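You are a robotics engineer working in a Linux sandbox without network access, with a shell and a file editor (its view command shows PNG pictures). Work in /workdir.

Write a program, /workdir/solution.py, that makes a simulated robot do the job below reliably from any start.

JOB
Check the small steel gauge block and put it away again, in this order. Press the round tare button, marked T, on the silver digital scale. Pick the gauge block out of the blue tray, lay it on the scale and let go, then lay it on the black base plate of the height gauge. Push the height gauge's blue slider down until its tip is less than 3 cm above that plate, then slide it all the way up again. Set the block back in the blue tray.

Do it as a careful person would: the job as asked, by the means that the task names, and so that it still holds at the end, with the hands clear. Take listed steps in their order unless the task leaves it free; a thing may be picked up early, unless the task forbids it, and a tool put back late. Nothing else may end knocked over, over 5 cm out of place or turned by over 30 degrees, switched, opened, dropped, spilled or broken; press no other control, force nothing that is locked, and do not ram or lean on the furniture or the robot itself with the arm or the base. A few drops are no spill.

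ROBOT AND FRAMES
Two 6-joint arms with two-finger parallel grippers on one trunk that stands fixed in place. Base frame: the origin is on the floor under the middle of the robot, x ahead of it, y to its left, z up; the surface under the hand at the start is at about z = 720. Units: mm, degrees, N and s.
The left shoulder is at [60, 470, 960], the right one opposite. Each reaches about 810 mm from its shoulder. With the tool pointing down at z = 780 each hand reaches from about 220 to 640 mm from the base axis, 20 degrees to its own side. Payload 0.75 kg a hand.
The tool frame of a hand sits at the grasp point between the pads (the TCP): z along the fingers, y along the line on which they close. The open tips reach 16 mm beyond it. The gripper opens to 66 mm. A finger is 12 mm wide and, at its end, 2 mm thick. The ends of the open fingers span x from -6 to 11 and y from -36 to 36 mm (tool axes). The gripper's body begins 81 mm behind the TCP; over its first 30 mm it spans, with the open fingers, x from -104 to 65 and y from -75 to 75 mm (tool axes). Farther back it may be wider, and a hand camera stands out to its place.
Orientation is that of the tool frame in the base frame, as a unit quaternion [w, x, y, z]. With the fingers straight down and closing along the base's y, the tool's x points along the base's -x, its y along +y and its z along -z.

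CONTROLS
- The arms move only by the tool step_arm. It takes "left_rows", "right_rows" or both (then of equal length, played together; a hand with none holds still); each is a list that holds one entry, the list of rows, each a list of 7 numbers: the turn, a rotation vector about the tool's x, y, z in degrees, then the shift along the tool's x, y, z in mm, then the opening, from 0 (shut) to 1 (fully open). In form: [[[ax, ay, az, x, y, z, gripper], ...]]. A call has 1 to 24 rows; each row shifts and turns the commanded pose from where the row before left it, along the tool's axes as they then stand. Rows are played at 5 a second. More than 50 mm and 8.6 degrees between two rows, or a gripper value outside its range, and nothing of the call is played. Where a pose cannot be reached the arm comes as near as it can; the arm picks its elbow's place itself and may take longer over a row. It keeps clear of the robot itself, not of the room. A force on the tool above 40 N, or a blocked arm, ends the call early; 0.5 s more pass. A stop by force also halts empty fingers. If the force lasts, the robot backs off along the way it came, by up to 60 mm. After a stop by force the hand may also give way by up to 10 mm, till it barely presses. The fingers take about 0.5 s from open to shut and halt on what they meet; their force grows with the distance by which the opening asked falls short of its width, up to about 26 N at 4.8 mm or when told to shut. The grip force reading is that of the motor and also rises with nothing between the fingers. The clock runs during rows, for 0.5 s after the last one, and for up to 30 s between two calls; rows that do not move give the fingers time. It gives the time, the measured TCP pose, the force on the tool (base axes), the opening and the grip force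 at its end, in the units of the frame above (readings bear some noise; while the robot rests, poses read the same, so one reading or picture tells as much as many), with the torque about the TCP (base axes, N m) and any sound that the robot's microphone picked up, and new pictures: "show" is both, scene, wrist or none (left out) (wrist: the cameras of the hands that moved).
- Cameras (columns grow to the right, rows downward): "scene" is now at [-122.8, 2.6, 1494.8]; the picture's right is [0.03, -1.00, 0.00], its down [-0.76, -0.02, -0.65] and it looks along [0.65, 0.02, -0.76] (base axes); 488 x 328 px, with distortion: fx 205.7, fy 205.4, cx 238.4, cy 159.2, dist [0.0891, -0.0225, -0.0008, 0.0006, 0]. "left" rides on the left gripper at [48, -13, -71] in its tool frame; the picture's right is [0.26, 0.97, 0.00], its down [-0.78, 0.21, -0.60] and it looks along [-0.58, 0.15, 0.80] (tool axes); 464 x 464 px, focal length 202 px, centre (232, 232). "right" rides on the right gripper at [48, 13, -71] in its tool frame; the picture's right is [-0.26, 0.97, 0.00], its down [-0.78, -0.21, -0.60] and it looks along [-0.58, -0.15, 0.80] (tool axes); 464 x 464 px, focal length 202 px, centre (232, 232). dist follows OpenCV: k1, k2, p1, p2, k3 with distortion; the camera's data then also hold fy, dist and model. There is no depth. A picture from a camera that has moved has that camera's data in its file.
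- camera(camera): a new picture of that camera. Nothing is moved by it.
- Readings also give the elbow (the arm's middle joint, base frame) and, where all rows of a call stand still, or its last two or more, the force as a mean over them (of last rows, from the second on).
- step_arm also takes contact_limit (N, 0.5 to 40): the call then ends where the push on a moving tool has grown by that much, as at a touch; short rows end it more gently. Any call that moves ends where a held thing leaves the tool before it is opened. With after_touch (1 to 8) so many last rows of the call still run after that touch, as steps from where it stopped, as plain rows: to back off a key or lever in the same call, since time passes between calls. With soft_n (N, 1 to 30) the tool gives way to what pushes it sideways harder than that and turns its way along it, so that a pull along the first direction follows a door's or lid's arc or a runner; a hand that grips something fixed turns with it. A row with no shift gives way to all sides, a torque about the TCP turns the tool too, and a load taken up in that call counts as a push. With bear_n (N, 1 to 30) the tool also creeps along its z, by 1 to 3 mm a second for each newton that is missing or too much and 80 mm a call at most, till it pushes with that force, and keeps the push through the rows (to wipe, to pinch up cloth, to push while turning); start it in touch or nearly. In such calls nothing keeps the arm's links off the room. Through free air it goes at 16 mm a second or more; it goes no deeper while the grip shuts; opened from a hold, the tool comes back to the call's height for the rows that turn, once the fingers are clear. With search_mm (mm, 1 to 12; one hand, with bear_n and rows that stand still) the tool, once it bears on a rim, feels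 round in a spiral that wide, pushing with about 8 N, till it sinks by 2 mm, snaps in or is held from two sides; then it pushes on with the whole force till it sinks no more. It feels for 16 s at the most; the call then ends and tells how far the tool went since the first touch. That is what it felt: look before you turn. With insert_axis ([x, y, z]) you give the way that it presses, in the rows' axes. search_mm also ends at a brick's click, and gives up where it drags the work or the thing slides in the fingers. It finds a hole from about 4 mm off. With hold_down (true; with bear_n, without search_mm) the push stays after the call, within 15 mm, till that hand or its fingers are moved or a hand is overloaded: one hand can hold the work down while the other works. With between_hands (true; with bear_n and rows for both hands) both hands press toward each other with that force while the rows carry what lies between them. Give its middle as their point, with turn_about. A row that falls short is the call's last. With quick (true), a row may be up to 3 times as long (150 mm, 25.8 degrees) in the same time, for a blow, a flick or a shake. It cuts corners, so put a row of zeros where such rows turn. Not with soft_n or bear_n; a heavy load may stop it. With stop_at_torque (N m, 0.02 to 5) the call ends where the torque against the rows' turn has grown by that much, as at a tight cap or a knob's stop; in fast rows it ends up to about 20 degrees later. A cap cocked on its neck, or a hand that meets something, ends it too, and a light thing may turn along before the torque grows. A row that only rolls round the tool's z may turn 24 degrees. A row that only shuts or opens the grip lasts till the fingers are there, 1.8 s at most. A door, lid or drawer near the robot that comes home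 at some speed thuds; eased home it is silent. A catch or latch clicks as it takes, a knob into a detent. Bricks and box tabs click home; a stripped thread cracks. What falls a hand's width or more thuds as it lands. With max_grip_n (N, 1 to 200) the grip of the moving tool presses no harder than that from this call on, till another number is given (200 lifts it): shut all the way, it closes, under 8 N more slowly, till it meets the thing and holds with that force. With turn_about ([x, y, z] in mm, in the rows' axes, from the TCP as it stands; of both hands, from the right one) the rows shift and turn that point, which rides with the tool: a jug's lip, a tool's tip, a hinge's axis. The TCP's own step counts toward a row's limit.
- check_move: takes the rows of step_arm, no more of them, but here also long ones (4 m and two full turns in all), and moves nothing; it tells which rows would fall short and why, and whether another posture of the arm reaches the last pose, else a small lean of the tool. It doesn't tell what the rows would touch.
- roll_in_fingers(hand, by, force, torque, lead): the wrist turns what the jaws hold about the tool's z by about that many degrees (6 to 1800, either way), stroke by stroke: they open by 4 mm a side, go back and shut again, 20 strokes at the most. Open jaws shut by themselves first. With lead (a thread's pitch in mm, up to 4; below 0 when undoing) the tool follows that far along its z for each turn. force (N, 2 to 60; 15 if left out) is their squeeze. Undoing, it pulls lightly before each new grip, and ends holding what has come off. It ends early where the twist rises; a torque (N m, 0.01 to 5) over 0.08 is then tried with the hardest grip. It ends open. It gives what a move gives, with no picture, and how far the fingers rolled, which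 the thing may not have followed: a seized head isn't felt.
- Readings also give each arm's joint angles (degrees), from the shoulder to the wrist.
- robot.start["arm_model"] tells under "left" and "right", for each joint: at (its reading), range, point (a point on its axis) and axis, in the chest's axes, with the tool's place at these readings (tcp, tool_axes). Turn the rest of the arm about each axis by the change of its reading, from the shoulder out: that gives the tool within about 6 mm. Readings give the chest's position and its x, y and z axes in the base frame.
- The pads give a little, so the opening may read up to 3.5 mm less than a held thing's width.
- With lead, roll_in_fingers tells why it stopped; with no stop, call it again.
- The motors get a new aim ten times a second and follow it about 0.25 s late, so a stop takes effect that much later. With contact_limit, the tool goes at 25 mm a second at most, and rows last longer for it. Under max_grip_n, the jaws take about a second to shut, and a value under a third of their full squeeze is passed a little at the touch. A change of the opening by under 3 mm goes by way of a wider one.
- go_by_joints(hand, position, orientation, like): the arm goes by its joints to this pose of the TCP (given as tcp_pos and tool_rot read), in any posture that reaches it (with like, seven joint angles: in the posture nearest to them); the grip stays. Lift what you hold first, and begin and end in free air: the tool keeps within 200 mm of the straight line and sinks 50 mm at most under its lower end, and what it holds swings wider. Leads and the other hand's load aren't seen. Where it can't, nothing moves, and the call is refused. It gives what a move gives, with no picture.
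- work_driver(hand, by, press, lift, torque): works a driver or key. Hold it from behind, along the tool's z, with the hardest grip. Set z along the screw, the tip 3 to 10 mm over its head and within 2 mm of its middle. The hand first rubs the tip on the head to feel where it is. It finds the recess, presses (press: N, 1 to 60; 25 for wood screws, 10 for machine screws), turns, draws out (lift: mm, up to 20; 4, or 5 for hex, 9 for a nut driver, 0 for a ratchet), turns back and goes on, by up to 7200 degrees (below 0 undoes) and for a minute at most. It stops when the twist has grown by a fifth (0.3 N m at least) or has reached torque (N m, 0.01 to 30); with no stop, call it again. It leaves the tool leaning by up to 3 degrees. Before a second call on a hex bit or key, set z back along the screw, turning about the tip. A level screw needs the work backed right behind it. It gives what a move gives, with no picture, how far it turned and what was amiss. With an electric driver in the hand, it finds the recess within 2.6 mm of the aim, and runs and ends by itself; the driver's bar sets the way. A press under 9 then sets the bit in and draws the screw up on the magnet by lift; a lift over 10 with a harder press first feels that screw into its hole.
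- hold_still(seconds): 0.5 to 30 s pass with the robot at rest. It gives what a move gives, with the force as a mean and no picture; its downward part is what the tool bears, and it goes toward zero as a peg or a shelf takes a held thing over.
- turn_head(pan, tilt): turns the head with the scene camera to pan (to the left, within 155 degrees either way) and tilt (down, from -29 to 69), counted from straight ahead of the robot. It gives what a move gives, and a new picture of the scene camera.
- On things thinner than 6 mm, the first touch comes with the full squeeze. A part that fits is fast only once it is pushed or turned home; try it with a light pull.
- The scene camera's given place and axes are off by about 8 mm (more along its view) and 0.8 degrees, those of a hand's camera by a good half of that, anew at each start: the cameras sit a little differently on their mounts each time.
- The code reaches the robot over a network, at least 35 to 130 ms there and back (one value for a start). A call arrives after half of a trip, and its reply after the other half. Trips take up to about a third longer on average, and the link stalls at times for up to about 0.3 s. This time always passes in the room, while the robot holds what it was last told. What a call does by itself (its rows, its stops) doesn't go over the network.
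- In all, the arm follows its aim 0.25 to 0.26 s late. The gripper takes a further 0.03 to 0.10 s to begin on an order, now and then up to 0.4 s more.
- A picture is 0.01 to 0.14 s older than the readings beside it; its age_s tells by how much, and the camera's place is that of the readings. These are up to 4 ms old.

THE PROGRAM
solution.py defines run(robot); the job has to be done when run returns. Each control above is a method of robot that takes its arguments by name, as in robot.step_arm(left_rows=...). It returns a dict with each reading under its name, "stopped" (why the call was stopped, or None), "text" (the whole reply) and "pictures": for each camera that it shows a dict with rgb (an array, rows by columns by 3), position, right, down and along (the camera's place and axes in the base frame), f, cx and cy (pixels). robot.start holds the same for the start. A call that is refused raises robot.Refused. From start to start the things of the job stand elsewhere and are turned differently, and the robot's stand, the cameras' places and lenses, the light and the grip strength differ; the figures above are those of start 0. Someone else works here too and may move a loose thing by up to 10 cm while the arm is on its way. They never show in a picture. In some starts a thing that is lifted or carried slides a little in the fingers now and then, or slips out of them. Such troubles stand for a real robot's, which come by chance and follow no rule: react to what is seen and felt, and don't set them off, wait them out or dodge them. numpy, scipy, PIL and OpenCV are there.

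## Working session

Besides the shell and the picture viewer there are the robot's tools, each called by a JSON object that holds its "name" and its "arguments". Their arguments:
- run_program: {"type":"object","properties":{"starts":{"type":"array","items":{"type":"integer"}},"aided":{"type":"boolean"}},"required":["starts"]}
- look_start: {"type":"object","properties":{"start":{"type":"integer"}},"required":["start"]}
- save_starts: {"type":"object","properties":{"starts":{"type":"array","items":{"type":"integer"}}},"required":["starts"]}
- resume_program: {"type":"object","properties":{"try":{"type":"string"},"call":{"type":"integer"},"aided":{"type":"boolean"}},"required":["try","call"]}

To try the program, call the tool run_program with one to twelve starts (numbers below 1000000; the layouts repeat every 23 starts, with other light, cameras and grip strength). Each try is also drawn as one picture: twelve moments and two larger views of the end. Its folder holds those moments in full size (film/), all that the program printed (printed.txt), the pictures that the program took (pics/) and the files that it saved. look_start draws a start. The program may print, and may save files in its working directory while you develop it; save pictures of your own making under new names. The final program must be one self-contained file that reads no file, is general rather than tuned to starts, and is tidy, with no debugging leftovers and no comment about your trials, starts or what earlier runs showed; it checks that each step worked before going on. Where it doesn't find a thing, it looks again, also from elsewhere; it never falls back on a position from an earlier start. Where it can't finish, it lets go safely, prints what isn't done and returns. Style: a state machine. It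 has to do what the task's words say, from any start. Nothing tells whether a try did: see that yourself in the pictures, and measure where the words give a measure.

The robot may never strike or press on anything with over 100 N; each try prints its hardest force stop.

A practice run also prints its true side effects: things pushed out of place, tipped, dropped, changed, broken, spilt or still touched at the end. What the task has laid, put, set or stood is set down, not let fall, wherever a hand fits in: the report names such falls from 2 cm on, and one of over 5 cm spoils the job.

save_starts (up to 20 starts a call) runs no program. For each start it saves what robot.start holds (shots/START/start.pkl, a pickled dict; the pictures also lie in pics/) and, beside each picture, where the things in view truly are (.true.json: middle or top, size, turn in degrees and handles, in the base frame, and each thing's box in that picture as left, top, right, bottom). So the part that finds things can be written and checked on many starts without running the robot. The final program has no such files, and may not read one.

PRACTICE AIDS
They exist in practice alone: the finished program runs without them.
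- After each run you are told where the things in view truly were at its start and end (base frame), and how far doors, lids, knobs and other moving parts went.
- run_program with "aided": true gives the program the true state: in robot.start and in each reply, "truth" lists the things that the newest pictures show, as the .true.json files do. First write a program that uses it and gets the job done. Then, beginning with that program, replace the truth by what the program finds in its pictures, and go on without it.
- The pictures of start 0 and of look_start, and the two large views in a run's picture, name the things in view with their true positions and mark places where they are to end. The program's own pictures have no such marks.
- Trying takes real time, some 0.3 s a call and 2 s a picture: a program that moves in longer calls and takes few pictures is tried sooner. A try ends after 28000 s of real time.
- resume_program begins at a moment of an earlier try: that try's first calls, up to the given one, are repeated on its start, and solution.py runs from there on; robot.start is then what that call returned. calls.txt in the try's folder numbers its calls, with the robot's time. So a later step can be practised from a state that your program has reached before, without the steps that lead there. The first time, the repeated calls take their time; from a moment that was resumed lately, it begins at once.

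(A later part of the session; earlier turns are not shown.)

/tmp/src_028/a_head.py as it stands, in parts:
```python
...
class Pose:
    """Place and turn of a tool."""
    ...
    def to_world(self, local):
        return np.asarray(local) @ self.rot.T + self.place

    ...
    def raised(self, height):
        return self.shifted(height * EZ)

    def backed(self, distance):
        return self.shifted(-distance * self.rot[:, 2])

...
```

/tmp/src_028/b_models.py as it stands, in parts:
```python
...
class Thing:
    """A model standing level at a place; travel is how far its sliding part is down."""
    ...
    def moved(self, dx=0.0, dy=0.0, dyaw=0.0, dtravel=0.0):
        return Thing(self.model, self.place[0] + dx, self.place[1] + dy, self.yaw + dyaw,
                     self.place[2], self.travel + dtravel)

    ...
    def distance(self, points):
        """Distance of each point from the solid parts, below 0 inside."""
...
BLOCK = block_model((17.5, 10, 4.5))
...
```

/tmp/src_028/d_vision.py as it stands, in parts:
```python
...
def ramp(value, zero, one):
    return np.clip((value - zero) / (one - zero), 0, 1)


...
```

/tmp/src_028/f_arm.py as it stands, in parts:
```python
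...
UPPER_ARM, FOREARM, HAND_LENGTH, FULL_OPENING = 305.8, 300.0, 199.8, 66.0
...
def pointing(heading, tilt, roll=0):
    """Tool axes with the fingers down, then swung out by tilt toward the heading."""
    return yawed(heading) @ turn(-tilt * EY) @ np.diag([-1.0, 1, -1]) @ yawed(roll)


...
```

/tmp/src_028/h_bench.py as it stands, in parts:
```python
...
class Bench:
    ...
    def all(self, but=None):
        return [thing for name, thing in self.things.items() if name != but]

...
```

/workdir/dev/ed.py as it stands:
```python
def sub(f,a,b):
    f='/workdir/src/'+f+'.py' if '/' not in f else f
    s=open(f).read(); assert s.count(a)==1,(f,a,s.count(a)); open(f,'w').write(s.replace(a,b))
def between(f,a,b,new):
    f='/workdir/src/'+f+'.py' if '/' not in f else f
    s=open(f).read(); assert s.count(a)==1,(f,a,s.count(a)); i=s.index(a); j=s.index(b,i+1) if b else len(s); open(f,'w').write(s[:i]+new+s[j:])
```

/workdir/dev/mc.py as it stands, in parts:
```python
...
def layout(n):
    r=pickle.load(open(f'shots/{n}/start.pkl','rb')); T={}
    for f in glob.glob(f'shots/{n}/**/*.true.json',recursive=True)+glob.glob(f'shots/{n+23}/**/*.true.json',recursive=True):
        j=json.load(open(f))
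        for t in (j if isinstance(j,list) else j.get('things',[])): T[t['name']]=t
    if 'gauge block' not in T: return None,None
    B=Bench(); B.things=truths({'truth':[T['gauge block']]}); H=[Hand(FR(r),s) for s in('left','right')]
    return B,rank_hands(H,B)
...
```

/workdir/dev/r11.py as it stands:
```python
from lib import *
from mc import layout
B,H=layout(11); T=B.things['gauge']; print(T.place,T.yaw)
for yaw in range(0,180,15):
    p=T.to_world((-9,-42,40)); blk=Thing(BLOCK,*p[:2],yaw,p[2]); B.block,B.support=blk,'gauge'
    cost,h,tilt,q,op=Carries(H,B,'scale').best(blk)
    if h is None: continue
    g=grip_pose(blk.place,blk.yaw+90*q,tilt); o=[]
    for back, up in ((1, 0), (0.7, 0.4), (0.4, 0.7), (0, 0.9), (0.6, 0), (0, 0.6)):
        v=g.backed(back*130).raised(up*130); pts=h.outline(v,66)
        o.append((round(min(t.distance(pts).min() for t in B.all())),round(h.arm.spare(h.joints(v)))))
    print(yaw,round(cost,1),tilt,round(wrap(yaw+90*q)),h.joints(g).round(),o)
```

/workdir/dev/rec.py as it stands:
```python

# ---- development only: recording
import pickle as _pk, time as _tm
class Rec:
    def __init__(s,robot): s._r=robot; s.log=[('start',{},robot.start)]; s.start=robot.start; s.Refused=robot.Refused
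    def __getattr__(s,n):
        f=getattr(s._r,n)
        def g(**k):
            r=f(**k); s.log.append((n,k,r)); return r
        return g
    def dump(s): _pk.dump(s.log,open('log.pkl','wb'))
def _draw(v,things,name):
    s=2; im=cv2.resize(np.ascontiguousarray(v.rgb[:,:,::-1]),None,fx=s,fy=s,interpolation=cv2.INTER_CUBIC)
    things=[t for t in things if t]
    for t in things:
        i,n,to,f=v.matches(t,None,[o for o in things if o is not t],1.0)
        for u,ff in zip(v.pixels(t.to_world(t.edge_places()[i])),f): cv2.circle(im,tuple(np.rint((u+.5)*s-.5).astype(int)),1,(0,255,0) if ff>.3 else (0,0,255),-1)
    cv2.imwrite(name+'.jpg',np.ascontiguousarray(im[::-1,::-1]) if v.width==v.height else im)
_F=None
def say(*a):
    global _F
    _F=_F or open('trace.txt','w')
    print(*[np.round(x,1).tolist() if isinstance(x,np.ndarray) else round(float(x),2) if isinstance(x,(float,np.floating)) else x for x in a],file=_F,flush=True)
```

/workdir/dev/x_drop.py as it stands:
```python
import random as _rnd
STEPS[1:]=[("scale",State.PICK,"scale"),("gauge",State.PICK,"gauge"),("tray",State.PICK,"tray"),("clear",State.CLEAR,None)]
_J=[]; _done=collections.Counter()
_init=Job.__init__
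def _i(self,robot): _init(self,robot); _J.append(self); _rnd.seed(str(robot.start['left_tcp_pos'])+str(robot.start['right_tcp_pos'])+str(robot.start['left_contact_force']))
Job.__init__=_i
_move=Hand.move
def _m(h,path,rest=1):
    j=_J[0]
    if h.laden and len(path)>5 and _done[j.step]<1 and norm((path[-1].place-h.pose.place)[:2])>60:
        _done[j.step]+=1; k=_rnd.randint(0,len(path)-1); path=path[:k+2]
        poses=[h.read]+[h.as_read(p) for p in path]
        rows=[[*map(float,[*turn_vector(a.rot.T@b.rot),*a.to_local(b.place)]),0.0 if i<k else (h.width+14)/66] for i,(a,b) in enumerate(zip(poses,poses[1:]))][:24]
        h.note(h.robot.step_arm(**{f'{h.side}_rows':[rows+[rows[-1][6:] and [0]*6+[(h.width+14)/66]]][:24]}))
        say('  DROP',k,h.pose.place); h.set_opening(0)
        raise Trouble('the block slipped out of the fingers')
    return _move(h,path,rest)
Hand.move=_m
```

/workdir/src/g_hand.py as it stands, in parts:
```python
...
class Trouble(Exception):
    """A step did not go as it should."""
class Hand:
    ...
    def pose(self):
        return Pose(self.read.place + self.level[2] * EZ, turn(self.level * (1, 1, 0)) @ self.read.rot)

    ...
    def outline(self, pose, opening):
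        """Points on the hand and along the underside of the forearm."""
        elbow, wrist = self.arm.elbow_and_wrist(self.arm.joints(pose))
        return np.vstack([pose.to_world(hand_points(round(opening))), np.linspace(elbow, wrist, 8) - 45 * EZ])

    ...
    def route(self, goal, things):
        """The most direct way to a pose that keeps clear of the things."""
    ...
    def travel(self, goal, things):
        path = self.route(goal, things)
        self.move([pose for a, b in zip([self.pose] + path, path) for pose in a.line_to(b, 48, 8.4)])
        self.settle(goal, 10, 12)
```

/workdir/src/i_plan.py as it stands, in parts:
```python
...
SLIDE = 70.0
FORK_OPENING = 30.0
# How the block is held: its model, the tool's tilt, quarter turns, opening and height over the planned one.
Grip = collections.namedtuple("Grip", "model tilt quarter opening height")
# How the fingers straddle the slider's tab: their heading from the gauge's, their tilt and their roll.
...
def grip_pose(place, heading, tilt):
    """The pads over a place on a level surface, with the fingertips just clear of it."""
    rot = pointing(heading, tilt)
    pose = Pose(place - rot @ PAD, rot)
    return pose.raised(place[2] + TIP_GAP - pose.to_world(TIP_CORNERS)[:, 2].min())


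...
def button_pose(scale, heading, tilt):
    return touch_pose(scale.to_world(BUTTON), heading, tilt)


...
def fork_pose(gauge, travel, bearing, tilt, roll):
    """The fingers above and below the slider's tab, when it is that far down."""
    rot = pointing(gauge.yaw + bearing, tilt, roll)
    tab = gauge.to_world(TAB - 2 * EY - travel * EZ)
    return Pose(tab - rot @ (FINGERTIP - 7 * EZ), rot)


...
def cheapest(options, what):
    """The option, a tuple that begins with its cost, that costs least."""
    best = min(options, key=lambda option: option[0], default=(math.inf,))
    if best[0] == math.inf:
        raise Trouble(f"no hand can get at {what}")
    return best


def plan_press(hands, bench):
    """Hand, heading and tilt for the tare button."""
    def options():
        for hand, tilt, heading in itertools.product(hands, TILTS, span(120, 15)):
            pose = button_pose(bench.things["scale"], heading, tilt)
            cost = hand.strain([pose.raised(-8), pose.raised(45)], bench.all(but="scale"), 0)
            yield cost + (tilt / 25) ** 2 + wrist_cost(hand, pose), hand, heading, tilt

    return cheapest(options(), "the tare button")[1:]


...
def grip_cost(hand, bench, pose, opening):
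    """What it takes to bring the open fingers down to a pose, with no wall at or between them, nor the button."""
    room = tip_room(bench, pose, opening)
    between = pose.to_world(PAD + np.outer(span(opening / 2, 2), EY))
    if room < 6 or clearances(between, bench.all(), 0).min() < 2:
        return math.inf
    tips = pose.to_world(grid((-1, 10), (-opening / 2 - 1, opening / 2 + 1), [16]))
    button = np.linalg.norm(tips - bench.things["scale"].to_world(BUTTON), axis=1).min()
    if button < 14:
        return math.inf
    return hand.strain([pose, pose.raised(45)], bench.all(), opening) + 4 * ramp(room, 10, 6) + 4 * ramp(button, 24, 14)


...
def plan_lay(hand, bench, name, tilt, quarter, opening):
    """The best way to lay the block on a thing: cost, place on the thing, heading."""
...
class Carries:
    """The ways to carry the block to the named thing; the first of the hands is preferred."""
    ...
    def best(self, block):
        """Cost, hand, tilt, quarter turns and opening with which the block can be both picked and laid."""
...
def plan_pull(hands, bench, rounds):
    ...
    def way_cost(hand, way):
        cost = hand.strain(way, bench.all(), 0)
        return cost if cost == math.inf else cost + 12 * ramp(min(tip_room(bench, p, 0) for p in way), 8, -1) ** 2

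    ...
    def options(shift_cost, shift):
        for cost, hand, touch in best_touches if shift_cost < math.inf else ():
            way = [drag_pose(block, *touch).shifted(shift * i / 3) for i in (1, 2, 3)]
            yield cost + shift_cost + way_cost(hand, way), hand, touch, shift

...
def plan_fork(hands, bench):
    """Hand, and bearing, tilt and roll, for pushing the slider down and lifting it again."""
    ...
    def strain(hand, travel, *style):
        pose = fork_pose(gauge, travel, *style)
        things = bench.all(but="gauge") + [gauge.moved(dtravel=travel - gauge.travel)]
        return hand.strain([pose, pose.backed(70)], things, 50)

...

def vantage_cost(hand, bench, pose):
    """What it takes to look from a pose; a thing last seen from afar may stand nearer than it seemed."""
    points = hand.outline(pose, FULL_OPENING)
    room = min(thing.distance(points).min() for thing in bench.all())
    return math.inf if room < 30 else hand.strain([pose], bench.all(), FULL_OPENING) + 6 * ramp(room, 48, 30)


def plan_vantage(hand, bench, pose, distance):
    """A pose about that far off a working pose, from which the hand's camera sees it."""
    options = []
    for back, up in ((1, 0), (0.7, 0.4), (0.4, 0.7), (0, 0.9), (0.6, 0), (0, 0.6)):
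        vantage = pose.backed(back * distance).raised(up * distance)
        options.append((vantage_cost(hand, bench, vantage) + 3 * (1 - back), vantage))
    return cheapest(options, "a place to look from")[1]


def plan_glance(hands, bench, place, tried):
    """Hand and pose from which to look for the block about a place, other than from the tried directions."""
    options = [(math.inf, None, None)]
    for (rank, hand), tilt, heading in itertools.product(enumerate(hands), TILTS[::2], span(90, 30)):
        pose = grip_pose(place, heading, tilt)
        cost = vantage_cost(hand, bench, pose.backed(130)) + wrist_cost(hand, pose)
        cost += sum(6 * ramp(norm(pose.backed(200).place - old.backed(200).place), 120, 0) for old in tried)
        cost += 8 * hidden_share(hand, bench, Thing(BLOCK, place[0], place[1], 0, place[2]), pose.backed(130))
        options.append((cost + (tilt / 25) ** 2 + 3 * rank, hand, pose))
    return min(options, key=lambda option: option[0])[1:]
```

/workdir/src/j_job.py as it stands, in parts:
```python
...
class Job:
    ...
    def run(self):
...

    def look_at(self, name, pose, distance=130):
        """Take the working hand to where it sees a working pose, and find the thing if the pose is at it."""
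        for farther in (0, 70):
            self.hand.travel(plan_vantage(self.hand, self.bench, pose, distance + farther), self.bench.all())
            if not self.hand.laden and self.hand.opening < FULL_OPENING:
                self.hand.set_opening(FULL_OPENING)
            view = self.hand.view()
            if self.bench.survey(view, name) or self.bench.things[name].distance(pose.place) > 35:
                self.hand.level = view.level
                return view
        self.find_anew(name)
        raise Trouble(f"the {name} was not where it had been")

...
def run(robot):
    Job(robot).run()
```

```bash
cd /workdir && grep -n 'look_at(\|130' src/i_plan.py src/j_job.py | cut -c1-150 && python - <<'E'
import sys; sys.path.insert(0,'dev')
from ed import *
between('i_plan','def vantage_cost(','def plan_glance(','')
sub('i_plan','''def plan_press(hands, bench):''','''def vantage_cost(hand, bench, pose):
    """What it takes to look from a pose; a thing last seen from afar may stand nearer than it seemed."""
    points = hand.outline(pose, FULL_OPENING)
    room = min(thing.distance(points).min() for thing in bench.all())
    return math.inf if room < 30 else hand.strain([pose], bench.all(), FULL_OPENING) + 6 * ramp(room, 48, 30)


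def vantages(hand, bench, pose, distance):
    """Costs and poses, about that far off a working pose, from which the hand's camera sees it."""
    for back, up in ((1, 0), (0.7, 0.4), (0.4, 0.7), (0, 0.9), (0.6, 0), (0, 0.6)):
        vantage = pose.backed(back * distance).raised(up * distance)
        yield vantage_cost(hand, bench, vantage) + 3 * (1 - back), vantage


def work_cost(hand, bench, way, opening):
    """The strain of a way that begins at a working pose; infinite too if the hand cannot look there first."""
    cost = hand.strain(way, bench.all(), opening)
    in_sight = cost < math.inf and any(option[0] < math.inf for option in vantages(hand, bench, way[0], LOOK))
    return cost if in_sight else math.inf


def plan_press(hands, bench):''')
sub('i_plan','''    return hand.strain([pose, pose.raised(45)], bench.all(), opening) + 4 * ramp(room, 10, 6) + 4 * ramp(button, 24, 14)''',
'''    return work_cost(hand, bench, [pose, pose.raised(45)], opening) + 4 * ramp(room, 10, 6) + 4 * ramp(button, 24, 14)''')
sub('i_plan','''        cost = hand.strain(way, bench.all(), 0)
        return cost if cost == math.inf''','''        cost = work_cost(hand, bench, way, 0)
        return cost if cost == math.inf''')
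sub('i_plan','''FORK_OPENING = 30.0
''','''FORK_OPENING = 30.0
LOOK = 130.0
''')
sub('i_plan','vantage_cost(hand, bench, pose.backed(130))','vantage_cost(hand, bench, pose.backed(LOOK))')
sub('i_plan','place[2]), pose.backed(130))','place[2]), pose.backed(LOOK))')
sub('j_job','def look_at(self, name, pose, distance=130):','def look_at(self, name, pose):')
sub('j_job','''        for farther in (0, 70):
            self.hand.travel(plan_vantage(self.hand, self.bench, pose, distance + farther), self.bench.all())
''','''        for distance in (LOOK, LOOK + 70):
            _, vantage = cheapest(vantages(self.hand, self.bench, pose, distance), "a place to look from")
            self.hand.travel(vantage, self.bench.all())
''')
E
cat >> dev/lib.py <<'E'
def plan_vantage(h,B,pose,d): return cheapest(vantages(h,B,pose,d),'a place to look from')[1]
E
python dev/r11.py; python - <<'E'
import sys; sys.path.insert(0,'/workdir/dev')
from lib import *
from mc import layout
import cProfile,pstats
B,H=layout(0); T=B.things['tray']; blk=Thing(BLOCK,*T.place[:2],0,724); B.block,B.support=blk,'tray'
cProfile.run("print(Carries(H,B,'scale').best(blk))",'/tmp/p'); pstats.Stats('/tmp/p').sort_stats('cumtime').print_stats(14)
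E
```

```text
src/i_plan.py:272:        cost = vantage_cost(hand, bench, pose.backed(130)) + wrist_cost(hand, pose)
src/i_plan.py:274:        cost += 8 * hidden_share(hand, bench, Thing(BLOCK, place[0], place[1], 0, place[2]), pose.backed(130))
src/j_job.py:108:    def look_at(self, name, pose, distance=130):
src/j_job.py:141:            self.look_at(name, pose)
src/j_job.py:201:        return self.look_at(self.bench.nearest(place), pose)
src/j_job.py:251:        if not self.see_block(self.look_at(bench.landmark, grasp()), 20):
src/j_job.py:278:        if not self.see_block(self.look_at(bench.landmark, touch()), 20):
src/j_job.py:293:        self.see_block(self.look_at(bench.landmark, touch()), 20)
src/j_job.py:321:            self.look_at(name, before)
src/j_job.py:342:        self.see_block(self.look_at(bench.landmark, self.hand.pose.raised(-45)), 20)
[595. 302. 720.] 0.0
0 2.1 36 0 [-27.  39. -44.  50.  21. -71.] [(79, 17), (56, 20), (35, 22), (3, 21), (55, 12), (7, 16)]
15 1.8 36 15 [-31.  36. -41.  51.  33. -85.] [(88, 31), (65, 32), (43, 29), (12, 27), (64, 26), (16, 28)]
30 1.9 36 30 [-33.  32. -36.  47.  46. -94.] [(97, 28), (73, 26), (52, 24), (20, 23), (67, 27), (25, 24)]
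45 2.2 36 45 [ -34.   27.  -31.   42.   59. -101.] [(102, 19), (77, 18), (54, 17), (29, 17), (67, 20), (33, 18)]
60 3.0 42 60 [ -36.   18.  -25.   43.   76. -111.] [(101, 6), (71, 7), (47, 8), (22, 10), (62, 9), (27, 11)]
90 2.7 36 0 [-27.  39. -44.  50.  21. -71.] [(79, 17), (56, 20), (35, 22), (3, 21), (55, 12), (7, 16)]
105 2.4 36 15 [-31.  36. -41.  51.  33. -85.] [(88, 31), (65, 32), (43, 29), (12, 27), (64, 26), (16, 28)]
120 2.5 36 30 [-33.  32. -36.  47.  46. -94.] [(97, 28), (73, 26), (52, 24), (20, 23), (67, 27), (25, 24)]
135 2.8 36 45 [ -34.   27.  -31.   42.   59. -101.] [(102, 19), (77, 18), (54, 17), (29, 17), (67, 20), (33, 18)]
150 3.6 42 60 [ -36.   18.  -25.   43.   76. -111.] [(101, 6), (71, 7), (47, 8), (22, 10), (62, 9), (27, 11)]
165 8.7 30 -15 [-23.  39. -41.  12.  20. -19.] [(57, 17), (38, 21), (22, 24), (2, 24), (36, 12), (-1, 18)]
(np.float64(2.052859469821505), <lib.Hand object at 0x7f6d74e2d940>, 20, 0, np.float64(44.0))
Tue Dec 22 02:51:08 2026    /tmp/p

         782366 function calls (780554 primitive calls) in 3.215 seconds

   Ordered by: cumulative time
   List reduced from 138 to 14 due to restriction <14>

   ncalls  tottime  percall  cumtime  percall filename:lineno(function)
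        1    0.000    0.000    3.215    3.215 {built-in method builtins.exec}
        1    0.000    0.000    3.215    3.215 <string>:1(<module>)
        1    0.000    0.000    3.214    3.214 /workdir/src/i_plan.py:181(best)
      633    0.020    0.000    2.591    0.004 /workdir/src/i_plan.py:117(grip_cost)
        7    0.000    0.000    2.525    0.361 /workdir/src/i_plan.py:179(<lambda>)
        7    0.004    0.001    2.525    0.361 /workdir/src/i_plan.py:163(plan_lay)
     6700    0.490    0.000    1.669    0.000 /workdir/src/b_models.py:103(distance)
     1582    0.020    0.000    1.608    0.001 /workdir/src/f_arm.py:33(clearances)
      633    0.003    0.000    1.137    0.002 /workdir/src/i_plan.py:90(work_cost)
 2658/846    0.004    0.000    1.054    0.001 {built-in method builtins.min}
      757    0.016    0.000    0.927    0.001 /workdir/src/g_hand.py:113(strain)
      633    0.046    0.000    0.891    0.001 /workdir/src/i_plan.py:108(tip_room)
    23418    0.063    0.000    0.736    0.000 /workdir/src/a_head.py:25(turn)
       70    0.001    0.000    0.689    0.010 /workdir/src/i_plan.py:136(grasp_options)
```

```bash
cd /workdir && sed -i 's/shifted(shift \* i \/ 3) for i in (1, 2, 3)\]/shifted(shift * i \/ 3) for i in (3, 2, 1)]/' src/i_plan.py && cat > dev/chain.py <<'E'
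# nominal chain of plans and routes on all layouts, with noisy estimates
from lib import *
from mc import layout
rng=np.random.default_rng(int(sys.argv[1]))
for s in range(int(sys.argv[1])%2,23,2):
    B,H=layout(s)
    if B is None: print(s,'none'); continue
    base=dict(B.things); o=[]
    for rep in range(int(sys.argv[2])):
        d=rng.normal(0,10,2); B.things={k:t.moved(*(d+rng.normal(0,4,2)),rng.normal(0,2)) for k,t in base.items()}
        for h in H: h.read=Pose((330,h.arm.shoulder[1],1120),pointing(0,0)); h.laden=False; h.opening=h.width=66
        def go(h,pose):
            c,v=cheapest(vantages(h,B,pose,LOOK),'look'); h.route(v,B.all()); h.read=pose.raised(45); o.append(f'{c:.0f}')
        st='tare'
        try:
            h,*style=plan_press(H,B); go(h,button_pose(B.things['scale'],*style))
            T=B.things['tray']; B.block=Thing(BLOCK,*T.place[:2],T.yaw,724); B.support='tray'
            for name in ('scale','gauge','tray'):
                if name=='tray':
                    st='fork'; h,f=plan_fork(H,B); p=fork_pose(B.things['gauge'],0,*f); go(h,p); h.read=p.backed(60)
                st='pick'+name; c,h,tilt,q,op=Carries(H,B,name).best(B.block)
                if h is None: raise Trouble('no carry')
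                go(h,grip_pose(B.block.place,B.block.yaw+90*q,tilt)); st='lay'+name
                _,spot,hd=plan_lay(h,B,name,tilt,q,op); w=B.things[name].to_world(spot); go(h,grip_pose(w,hd,tilt))
                B.block,B.support=Thing(BLOCK,*w[:2],hd-90*q,w[2]),name
        except Trouble as e: o.append(f'!!{st} {e}')
        o.append('|')
    print(s,' '.join(o),flush=True)
E
export OMP_NUM_THREADS=1 OPENBLAS_NUM_THREADS=1; (timeout 570 python dev/chain.py 0 2 > /tmp/c0.txt &  timeout 570 python dev/chain.py 1 2 > /tmp/c1.txt; wait); cat /tmp/c[01].txt | sort -n
```

```text
0 0 0 0 0 0 0 0 0 | 0 0 0 0 0 0 0 0 |
1 0 0 0 0 0 0 0 0 | 0 0 0 0 0 0 0 0 |
2 0 0 0 0 0 0 0 0 | 0 0 0 0 0 0 0 0 |
3 0 0 0 0 0 0 0 0 | 0 0 0 0 0 0 0 0 |
4 0 0 0 0 0 0 0 0 | 0 0 0 0 0 0 0 0 |
5 0 0 0 0 0 0 0 0 | 0 0 0 0 0 0 0 0 |
6 0 0 0 0 0 0 0 0 | 0 0 0 0 0 0 0 0 |
7 0 0 0 0 0 0 0 0 | 0 0 0 0 0 0 0 0 |
8 0 0 0 0 0 0 0 0 | 0 0 0 0 0 0 0 0 |
9 0 0 0 0 0 0 0 0 | 0 0 0 0 0 0 0 0 |
10 0 0 0 0 0 0 0 0 | 0 0 0 0 4 0 4 0 |
11 0 0 0 0 0 0 0 0 | 0 0 0 0 0 0 0 0 |
12 0 0 0 0 0 0 0 0 | 0 0 0 0 0 0 0 0 |
13 0 0 0 0 0 0 0 0 | 0 0 0 0 0 0 0 0 |
14 0 0 0 0 0 0 0 0 | 0 0 0 0 0 0 0 0 |
15 0 0 0 0 0 0 0 0 | 0 0 0 0 0 0 0 0 |
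16 0 0 0 0 0 0 0 0 | 0 0 0 0 0 0 0 0 |
17 0 0 0 0 0 0 0 0 | 0 0 0 0 0 0 0 0 |
18 0 0 0 0 0 0 0 0 | 0 0 0 0 0 0 0 0 |
19 0 0 0 0 0 0 0 0 | 0 0 0 0 0 0 0 0 |
20 0 0 0 0 0 0 0 0 | 0 0 0 0 0 0 0 0 |
21 0 0 0 0 0 0 0 0 | 0 0 0 0 0 0 0 0 |
22 0 0 0 0 0 0 0 0 | 0 0 0 0 0 0 0 0 |
```

```bash
cd /workdir && sed -i 's/path=path\[:k+2\]/k=min(k,20); path=path[:k+2]/' dev/x_drop.py && cat src/*.py dev/rec.py dev/dbg.py dev/x_drop.py > solution.py; python -c "exec(open('solution.py').read())"
```

```text
(no output)
```

{"name": "run_program", "arguments": {"starts": [2,3,6,9,10,11,14,15,17,19,21,22]}}

```text
start 2: the program ran to its end; ended at 487 s after 225 calls; force stops 0; side effects: none; picture: runs/032_start2/film.png
truly, at the start (base frame, mm): digital scale tare button middle [450.0, -35.0, 739.0], slid to -0.0 (shut 0.0, open 2.0); gauge block middle [416.0, 200.0, 728.0], turned -90.0 degrees; digital scale pan top [554.0, 20.0, 738.0], turned -90.0 degrees; height gauge plate top [584.0, 300.0, 760.0], turned -90.0 degrees; gauge slider middle [671.0, 297.0, 908.0], slid to 1.5 (shut 0.0, open 90.0); parts tray top [416.0, 200.0, 724.0], turned 0.0 degrees; digital scale middle [536.0, 20.0, 729.0], turned -90.0 degrees; parts tray middle [416.0, 200.0, 737.0], turned 0.0 degrees
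truly, at the end (base frame, mm): gauge block middle [424.0, 199.0, 728.0], turned -90.0 degrees; digital scale pan top [554.0, 20.0, 738.0], turned -90.0 degrees; height gauge plate top [584.0, 300.0, 760.0], turned -90.0 degrees; gauge slider middle [671.0, 297.0, 908.0], slid to 1.7 (shut 0.0, open 90.0); parts tray top [415.0, 199.0, 724.0], turned 0.0 degrees
truly, parts that move: digital scale tare button slides from 0 (shut) to 2 (open) mm: -0 at the start, -0 to -0 on the way, -0 at the end; gauge slider slides from 0 (shut) to 90 (open) mm: 1.5 at the start, 1.5 to 1.7 on the way, 1.7 at the end
Could not lay the block down: the block slipped out of the fingers.
Could not lay the block down: the block slipped out of the fingers.
Could not lay the block down: the block slipped out of the fingers.
The job is done.

start 3: the program ran to its end; ended at 1210 s after 309 calls; force stops 2, the hardest at 40 N; side effects: none; picture: runs/032_start3/film.png
truly, at the start (base frame, mm): digital scale tare button middle [384.0, -40.0, 739.0], slid to -0.0 (shut 0.0, open 2.0); gauge block middle [350.0, 195.0, 728.0], turned -90.0 degrees; digital scale pan top [488.0, 15.0, 738.0], turned -90.0 degrees; height gauge plate top [518.0, 295.0, 760.0], turned -90.0 degrees; gauge slider middle [605.0, 292.0, 908.0], slid to 1.5 (shut 0.0, open 90.0); parts tray top [350.0, 195.0, 724.0], turned 0.0 degrees; digital scale middle [470.0, 15.0, 729.0], turned -90.0 degrees; parts tray middle [350.0, 195.0, 737.0], turned 0.0 degrees
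truly, at the end (base frame, mm): gauge block middle [476.0, 114.0, 735.0], turned -16.0 degrees; digital scale pan top [488.0, 15.0, 738.0], turned -90.0 degrees; height gauge plate top [518.0, 295.0, 760.0], turned -90.0 degrees; gauge slider middle [605.0, 292.0, 908.0], slid to 1.5 (shut 0.0, open 90.0); parts tray top [350.0, 194.0, 724.0], turned 0.0 degrees
truly, parts that move: digital scale tare button slides from 0 (shut) to 2 (open) mm: -0 at the start, -0 to -0 on the way, -0 at the end; gauge slider slides from 0 (shut) to 90 (open) mm: 1.5 at the start, 1.5 to 1.5 on the way, 1.5 at the end
Could not lay the block down: the block slipped out of the fingers.
Could not lay the block down: the block slipped out of the fingers.
Could not drag the block to where it can be picked up: the block was not where it had been.
Could not drag the block to where it can be picked up: no hand can get at the block.
Could not drag the block to where it can be picked up: no hand can get at the block.
Could not pick up the block: the right arm was stopped: stopped in row 3 (right hand): the force on the tool passed its limit at 40 N (the readings are from after the stop); the commanded pose is now the measured one.
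Could not drag the block to where it can be picked up: no hand can get at the block.
Could not drag the block to where it can be picked up: no hand can get at the block.
Could not pick up the block: the block did not show.
Could not pick up the block: the block did not show.
Could not pick up the block: the right arm was stopped: stopped in row 3 (right hand): the force on the tool passed its limit at 40 N (the readings are from after the stop); the commanded pose is now the measured one.
Not done: gauge; tray; clear.

start 6: the program ran to its end; ended at 402 s after 180 calls; force stops 0; side effects: none; picture: runs/032_start6/film.png
truly, at the start (base frame, mm): digital scale tare button middle [434.0, 86.0, 739.0], slid to -0.0 (shut 0.0, open 2.0); gauge block middle [400.0, 321.0, 728.0], turned -90.0 degrees; digital scale pan top [538.0, 141.0, 738.0], turned -90.0 degrees; height gauge plate top [568.0, 421.0, 760.0], turned -90.0 degrees; gauge slider middle [655.0, 418.0, 908.0], slid to 1.5 (shut 0.0, open 90.0); parts tray top [400.0, 321.0, 724.0], turned 0.0 degrees; parts tray middle [400.0, 321.0, 737.0], turned 0.0 degrees; height gauge middle [595.0, 421.0, 858.0], turned -90.0 degrees
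truly, at the end (base frame, mm): gauge block middle [396.0, 318.0, 728.0], turned -73.0 degrees; digital scale pan top [538.0, 141.0, 738.0], turned -90.0 degrees; height gauge plate top [568.0, 421.0, 760.0], turned -90.0 degrees; gauge slider middle [655.0, 418.0, 908.0], slid to 1.7 (shut 0.0, open 90.0); parts tray top [398.0, 320.0, 724.0], turned 0.0 degrees; parts tray middle [398.0, 320.0, 737.0], turned 0.0 degrees
truly, parts that move: digital scale tare button slides from 0 (shut) to 2 (open) mm: -0 at the start, -0 to -0 on the way, -0 at the end; gauge slider slides from 0 (shut) to 90 (open) mm: 1.5 at the start, 1.5 to 1.7 on the way, 1.7 at the end
Could not lay the block down: the block slipped out of the fingers.
Could not lay the block down: the block slipped out of the fingers.
Could not pick up the block: the block has moved.
Could not lay the block down: the block slipped out of the fingers.
The job is done.

start 9: the program did not end by itself; ended at 254 s after 110 calls; force stops 0; side effects: none; picture: runs/032_start9/film.png
truly, at the start (base frame, mm): digital scale tare button middle [384.0, -149.0, 739.0], slid to -0.0 (shut 0.0, open 2.0); gauge block middle [350.0, 86.0, 728.0], turned -90.0 degrees; digital scale pan top [488.0, -94.0, 738.0], turned -90.0 degrees; height gauge plate top [518.0, 186.0, 760.0], turned -90.0 degrees; gauge slider middle [605.0, 183.0, 908.0], slid to 1.5 (shut 0.0, open 90.0); parts tray top [350.0, 86.0, 724.0], turned 0.0 degrees; parts tray middle [350.0, 86.0, 737.0], turned 0.0 degrees; digital scale middle [470.0, -94.0, 729.0], turned -90.0 degrees; height gauge middle [545.0, 186.0, 858.0], turned -90.0 degrees
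truly, at the end (base frame, mm): digital scale tare button middle [384.0, -149.0, 739.0], slid to -0.0 (shut 0.0, open 2.0); gauge block middle [474.0, 4.0, 734.0], turned 0.0 degrees; digital scale pan top [488.0, -94.0, 738.0], turned -90.0 degrees; height gauge plate top [518.0, 186.0, 760.0], turned -90.0 degrees; gauge slider middle [605.0, 183.0, 908.0], slid to 1.5 (shut 0.0, open 90.0); parts tray top [351.0, 86.0, 724.0], turned 0.0 degrees; parts tray middle [351.0, 86.0, 737.0], turned 0.0 degrees; digital scale middle [470.0, -94.0, 729.0], turned -90.0 degrees; height gauge middle [545.0, 186.0, 858.0], turned -90.0 degrees; chip brush middle [675.0, 26.0, 728.0], turned -84.0 degrees; aluminium blank middle [650.0, -199.0, 732.0], turned -87.0 degrees; sanding block middle [835.0, 110.0, 735.0], turned -82.0 degrees
truly, parts that move: digital scale tare button slides from 0 (shut) to 2 (open) mm: -0 at the start, -0 to -0 on the way, -0 at the end; gauge slider slides from 0 (shut) to 90 (open) mm: 1.5 at the start, 1.5 to 1.5 on the way, 1.5 at the end
Could not lay the block down: the block slipped out of the fingers.
Could not lay the block down: the block slipped out of the fingers.

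start 10: the program ran to its end; ended at 386 s after 181 calls; force stops 0; side effects: none; picture: runs/032_start10/film.png
truly, at the start (base frame, mm): digital scale tare button middle [443.0, 170.0, 739.0], slid to -0.0 (shut 0.0, open 2.0); gauge block middle [253.0, 313.0, 728.0], turned -45.0 degrees; digital scale pan top [478.0, 283.0, 738.0], turned -45.0 degrees; height gauge plate top [301.0, 502.0, 760.0], turned -45.0 degrees; gauge slider middle [365.0, 561.0, 908.0], slid to 1.5 (shut 0.0, open 90.0); parts tray top [253.0, 313.0, 724.0], turned 45.0 degrees; height gauge middle [320.0, 521.0, 858.0], turned -45.0 degrees; parts tray middle [253.0, 313.0, 737.0], turned 45.0 degrees
truly, at the end (base frame, mm): gauge block middle [251.0, 313.0, 728.0], turned 135.0 degrees; digital scale pan top [478.0, 283.0, 738.0], turned -45.0 degrees; height gauge plate top [301.0, 502.0, 760.0], turned -45.0 degrees; gauge slider middle [365.0, 561.0, 908.0], slid to 1.6 (shut 0.0, open 90.0); parts tray top [253.0, 313.0, 724.0], turned 45.0 degrees; height gauge middle [320.0, 521.0, 858.0], turned -45.0 degrees; parts tray middle [253.0, 313.0, 737.0], turned 45.0 degrees; chip brush middle [525.0, 500.0, 728.0], turned -39.0 degrees
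truly, parts that move: digital scale tare button slides from 0 (shut) to 2 (open) mm: -0 at the start, -0 to -0 on the way, -0 at the end; gauge slider slides from 0 (shut) to 90 (open) mm: 1.5 at the start, 1.5 to 1.6 on the way, 1.6 at the end
Could not lay the block down: the block slipped out of the fingers.
Could not lay the block down: the block slipped out of the fingers.
Could not lay the block down: the block slipped out of the fingers.
The job is done.

start 11: the program ran to its end; ended at 344 s after 175 calls; force stops 0; side effects: none; picture: runs/032_start11/film.png
truly, at the start (base frame, mm): digital scale tare button middle [434.0, -33.0, 739.0], slid to -0.0 (shut 0.0, open 2.0); gauge block middle [400.0, 202.0, 728.0], turned -90.0 degrees; digital scale pan top [538.0, 22.0, 738.0], turned -90.0 degrees; height gauge plate top [568.0, 302.0, 760.0], turned -90.0 degrees; gauge slider middle [655.0, 299.0, 908.0], slid to 1.5 (shut 0.0, open 90.0); parts tray top [400.0, 202.0, 724.0], turned 0.0 degrees; parts tray middle [400.0, 202.0, 737.0], turned 0.0 degrees; digital scale middle [520.0, 22.0, 729.0], turned -90.0 degrees
truly, at the end (base frame, mm): digital scale tare button middle [434.0, -33.0, 739.0], slid to -0.0 (shut 0.0, open 2.0); gauge block middle [402.0, 201.0, 728.0], turned 89.0 degrees; digital scale pan top [538.0, 22.0, 738.0], turned -90.0 degrees; height gauge plate top [568.0, 302.0, 760.0], turned -90.0 degrees; gauge slider middle [655.0, 299.0, 908.0], slid to 1.7 (shut 0.0, open 90.0); parts tray top [400.0, 202.0, 724.0], turned 0.0 degrees; milled part middle [356.0, 873.0, 1007.0], turned -90.0 degrees; milled part middle [236.0, 873.0, 976.0], turned -90.0 degrees
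truly, parts that move: digital scale tare button slides from 0 (shut) to 2 (open) mm: -0 at the start, -0 to -0 on the way, -0 at the end; gauge slider slides from 0 (shut) to 90 (open) mm: 1.5 at the start, 1.5 to 1.7 on the way, 1.7 at the end
Could not lay the block down: the block slipped out of the fingers.
Could not lay the block down: the block slipped out of the fingers.
Could not lay the block down: the block slipped out of the fingers.
The job is done.

start 14: the program ran to its end; ended at 483 s after 226 calls; force stops 0; side effects: none; picture: runs/032_start14/film.png
truly, at the start (base frame, mm): digital scale tare button middle [245.0, -156.0, 739.0], slid to -0.0 (shut 0.0, open 2.0); gauge block middle [387.0, 34.0, 728.0], turned -135.0 degrees; digital scale pan top [358.0, -191.0, 738.0], turned -135.0 degrees; height gauge plate top [577.0, -14.0, 760.0], turned -135.0 degrees; gauge slider middle [636.0, -78.0, 908.0], slid to 1.5 (shut 0.0, open 90.0); parts tray top [387.0, 34.0, 724.0], turned -45.0 degrees; digital scale middle [345.0, -178.0, 729.0], turned -135.0 degrees; parts tray middle [387.0, 34.0, 737.0], turned -45.0 degrees; aluminium blank middle [398.0, -380.0, 732.0], turned -132.0 degrees; chip brush middle [575.0, -238.0, 728.0], turned -129.0 degrees
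truly, at the end (base frame, mm): gauge block middle [402.0, 16.0, 728.0], turned 23.0 degrees; digital scale pan top [358.0, -191.0, 738.0], turned -135.0 degrees; height gauge plate top [577.0, -14.0, 760.0], turned -135.0 degrees; gauge slider middle [636.0, -78.0, 908.0], slid to 1.7 (shut 0.0, open 90.0); parts tray top [387.0, 34.0, 724.0], turned -45.0 degrees; milled part middle [317.0, -546.0, 732.0], turned -139.0 degrees; aluminium blank middle [398.0, -380.0, 732.0], turned -132.0 degrees
truly, parts that move: digital scale tare button slides from 0 (shut) to 2 (open) mm: -0 at the start, -0 to -0 on the way, -0 at the end; gauge slider slides from 0 (shut) to 90 (open) mm: 1.5 at the start, 1.5 to 1.7 on the way, 1.7 at the end
Could not pick up the block: the block slipped out of the fingers.
Could not lay the block down: the block slipped out of the fingers.
Could not pick up the block: the block was not where it had been.
Could not lay the block down: the block slipped out of the fingers.
Could not lay the block down: the block slipped out of the fingers.
The job is done.

start 15: the program ran to its end; ended at 531 s after 255 calls; force stops 0; side effects: none; picture: runs/032_start15/film.png
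truly, at the start (base frame, mm): digital scale tare button middle [384.0, -34.0, 739.0], slid to -0.0 (shut 0.0, open 2.0); gauge block middle [350.0, 201.0, 728.0], turned -90.0 degrees; digital scale pan top [488.0, 21.0, 738.0], turned -90.0 degrees; height gauge plate top [518.0, 301.0, 760.0], turned -90.0 degrees; gauge slider middle [605.0, 298.0, 908.0], slid to 1.5 (shut 0.0, open 90.0); parts tray top [350.0, 201.0, 724.0], turned 0.0 degrees; digital scale middle [470.0, 21.0, 729.0], turned -90.0 degrees; parts tray middle [350.0, 201.0, 737.0], turned 0.0 degrees
truly, at the end (base frame, mm): digital scale tare button middle [384.0, -34.0, 739.0], slid to -0.0 (shut 0.0, open 2.0); gauge block middle [342.0, 201.0, 728.0], turned 92.0 degrees; digital scale pan top [488.0, 21.0, 738.0], turned -90.0 degrees; height gauge plate top [522.0, 298.0, 760.0], turned -88.0 degrees; gauge slider middle [609.0, 298.0, 907.0], slid to 2.3 (shut 0.0, open 90.0); parts tray top [342.0, 201.0, 724.0], turned 2.0 degrees
truly, parts that move: digital scale tare button slides from 0 (shut) to 2 (open) mm: -0 at the start, -0 to -0 on the way, -0 at the end; gauge slider slides from 0 (shut) to 90 (open) mm: 1.5 at the start, 1.5 to 2.3 on the way, 2.3 at the end
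Could not lay the block down: the block slipped out of the fingers.
Could not lay the block down: the block slipped out of the fingers.
Could not pick up the block: the gauge was not where it had been.
Could not pick up the block: the gauge was not where it had been.
Could not lay the block down: the block slipped out of the fingers.
The job is done.

start 17: the program ran to its end; ended at 365 s after 177 calls; force stops 0; side effects: none; picture: runs/032_start17/film.png
truly, at the start (base frame, mm): digital scale tare button middle [334.0, -166.0, 739.0], slid to -0.0 (shut 0.0, open 2.0); gauge block middle [300.0, 69.0, 728.0], turned -90.0 degrees; digital scale pan top [438.0, -111.0, 738.0], turned -90.0 degrees; height gauge plate top [468.0, 169.0, 760.0], turned -90.0 degrees; gauge slider middle [555.0, 166.0, 908.0], slid to 1.5 (shut 0.0, open 90.0); parts tray top [300.0, 69.0, 724.0], turned 0.0 degrees; parts tray middle [300.0, 69.0, 737.0], turned 0.0 degrees; height gauge middle [495.0, 169.0, 858.0], turned -90.0 degrees; digital scale middle [420.0, -111.0, 729.0], turned -90.0 degrees
truly, at the end (base frame, mm): digital scale tare button middle [334.0, -166.0, 739.0], slid to -0.0 (shut 0.0, open 2.0); gauge block middle [299.0, 66.0, 728.0], turned -90.0 degrees; digital scale pan top [438.0, -111.0, 738.0], turned -90.0 degrees; height gauge plate top [468.0, 169.0, 760.0], turned -90.0 degrees; gauge slider middle [555.0, 166.0, 908.0], slid to 1.8 (shut 0.0, open 90.0); parts tray top [294.0, 65.0, 724.0], turned 0.0 degrees; wiping cloth middle [505.0, 580.0, 730.0], turned -87.0 degrees
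truly, parts that move: digital scale tare button slides from 0 (shut) to 2 (open) mm: -0 at the start, -0 to -0 on the way, -0 at the end; gauge slider slides from 0 (shut) to 90 (open) mm: 1.5 at the start, 1.5 to 1.8 on the way, 1.8 at the end
Could not lay the block down: the block slipped out of the fingers.
Could not lay the block down: the block slipped out of the fingers.
Could not lay the block down: the block slipped out of the fingers.
The job is done.

start 19: the program ran to its end; ended at 374 s after 183 calls; force stops 0; side effects: none; picture: runs/032_start19/film.png
truly, at the start (base frame, mm): digital scale tare button middle [384.0, 35.0, 739.0], slid to -0.0 (shut 0.0, open 2.0); gauge block middle [350.0, 270.0, 728.0], turned -90.0 degrees; digital scale pan top [488.0, 90.0, 738.0], turned -90.0 degrees; height gauge plate top [518.0, 370.0, 760.0], turned -90.0 degrees; gauge slider middle [605.0, 367.0, 908.0], slid to 1.5 (shut 0.0, open 90.0); parts tray top [350.0, 270.0, 724.0], turned 0.0 degrees
truly, at the end (base frame, mm): gauge block middle [356.0, 270.0, 728.0], turned -89.0 degrees; digital scale pan top [488.0, 90.0, 738.0], turned -90.0 degrees; height gauge plate top [518.0, 370.0, 760.0], turned -90.0 degrees; gauge slider middle [605.0, 367.0, 908.0], slid to 1.7 (shut 0.0, open 90.0); parts tray top [351.0, 270.0, 724.0], turned 0.0 degrees; parts tray middle [351.0, 270.0, 737.0], turned 0.0 degrees; height gauge middle [545.0, 370.0, 858.0], turned -90.0 degrees
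truly, parts that move: digital scale tare button slides from 0 (shut) to 2 (open) mm: -0 at the start, -0 to -0 on the way, -0 at the end; gauge slider slides from 0 (shut) to 90 (open) mm: 1.5 at the start, 1.5 to 1.7 on the way, 1.7 at the end
Could not lay the block down: the block slipped out of the fingers.
Could not lay the block down: the block slipped out of the fingers.
Could not lay the block down: the block slipped out of the fingers.
The job is done.

start 21: the program ran to its end; ended at 339 s after 167 calls; force stops 0; side effects: none; picture: runs/032_start21/film.png
truly, at the start (base frame, mm): digital scale tare button middle [375.0, -35.0, 739.0], slid to -0.0 (shut 0.0, open 2.0); gauge block middle [341.0, 200.0, 728.0], turned -90.0 degrees; digital scale pan top [479.0, 20.0, 738.0], turned -90.0 degrees; height gauge plate top [509.0, 300.0, 760.0], turned -90.0 degrees; gauge slider middle [596.0, 297.0, 908.0], slid to 1.5 (shut 0.0, open 90.0); parts tray top [341.0, 200.0, 724.0], turned 0.0 degrees; digital scale middle [461.0, 20.0, 729.0], turned -90.0 degrees; parts tray middle [341.0, 200.0, 737.0], turned 0.0 degrees
truly, at the end (base frame, mm): digital scale tare button middle [375.0, -35.0, 739.0], slid to -0.0 (shut 0.0, open 2.0); gauge block middle [339.0, 199.0, 728.0], turned 89.0 degrees; digital scale pan top [479.0, 20.0, 738.0], turned -90.0 degrees; height gauge plate top [509.0, 300.0, 760.0], turned -90.0 degrees; gauge slider middle [596.0, 297.0, 908.0], slid to 1.6 (shut 0.0, open 90.0); parts tray top [341.0, 200.0, 724.0], turned 0.0 degrees
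truly, parts that move: digital scale tare button slides from 0 (shut) to 2 (open) mm: -0 at the start, -0 to -0 on the way, -0 at the end; gauge slider slides from 0 (shut) to 90 (open) mm: 1.5 at the start, 1.5 to 1.6 on the way, 1.6 at the end
Could not lay the block down: the block slipped out of the fingers.
Could not lay the block down: the block slipped out of the fingers.
Could not lay the block down: the block slipped out of the fingers.
The job is done.

start 22: the program ran to its end; ended at 360 s after 189 calls; force stops 0; side effects: none; picture: runs/032_start22/film.png
truly, at the start (base frame, mm): digital scale tare button middle [334.0, -85.0, 739.0], slid to -0.0 (shut 0.0, open 2.0); gauge block middle [300.0, 150.0, 728.0], turned -90.0 degrees; digital scale pan top [438.0, -30.0, 738.0], turned -90.0 degrees; height gauge plate top [468.0, 250.0, 760.0], turned -90.0 degrees; gauge slider middle [555.0, 247.0, 908.0], slid to 1.5 (shut 0.0, open 90.0); parts tray top [300.0, 150.0, 724.0], turned 0.0 degrees; digital scale middle [420.0, -30.0, 729.0], turned -90.0 degrees; parts tray middle [300.0, 150.0, 737.0], turned 0.0 degrees; height gauge middle [495.0, 250.0, 858.0], turned -90.0 degrees
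truly, at the end (base frame, mm): digital scale tare button middle [334.0, -85.0, 739.0], slid to -0.0 (shut 0.0, open 2.0); gauge block middle [298.0, 150.0, 728.0], turned -92.0 degrees; digital scale pan top [438.0, -30.0, 738.0], turned -90.0 degrees; height gauge plate top [468.0, 250.0, 760.0], turned -90.0 degrees; gauge slider middle [555.0, 247.0, 908.0], slid to 1.7 (shut 0.0, open 90.0); parts tray top [300.0, 150.0, 724.0], turned 0.0 degrees
truly, parts that move: digital scale tare button slides from 0 (shut) to 2 (open) mm: -0 at the start, -0 to -0 on the way, -0 at the end; gauge slider slides from 0 (shut) to 90 (open) mm: 1.5 at the start, 1.5 to 1.7 on the way, 1.7 at the end
Could not lay the block down: the block slipped out of the fingers.
Could not lay the block down: the block slipped out of the fingers.
Could not lay the block down: the block slipped out of the fingers.
The job is done.
```

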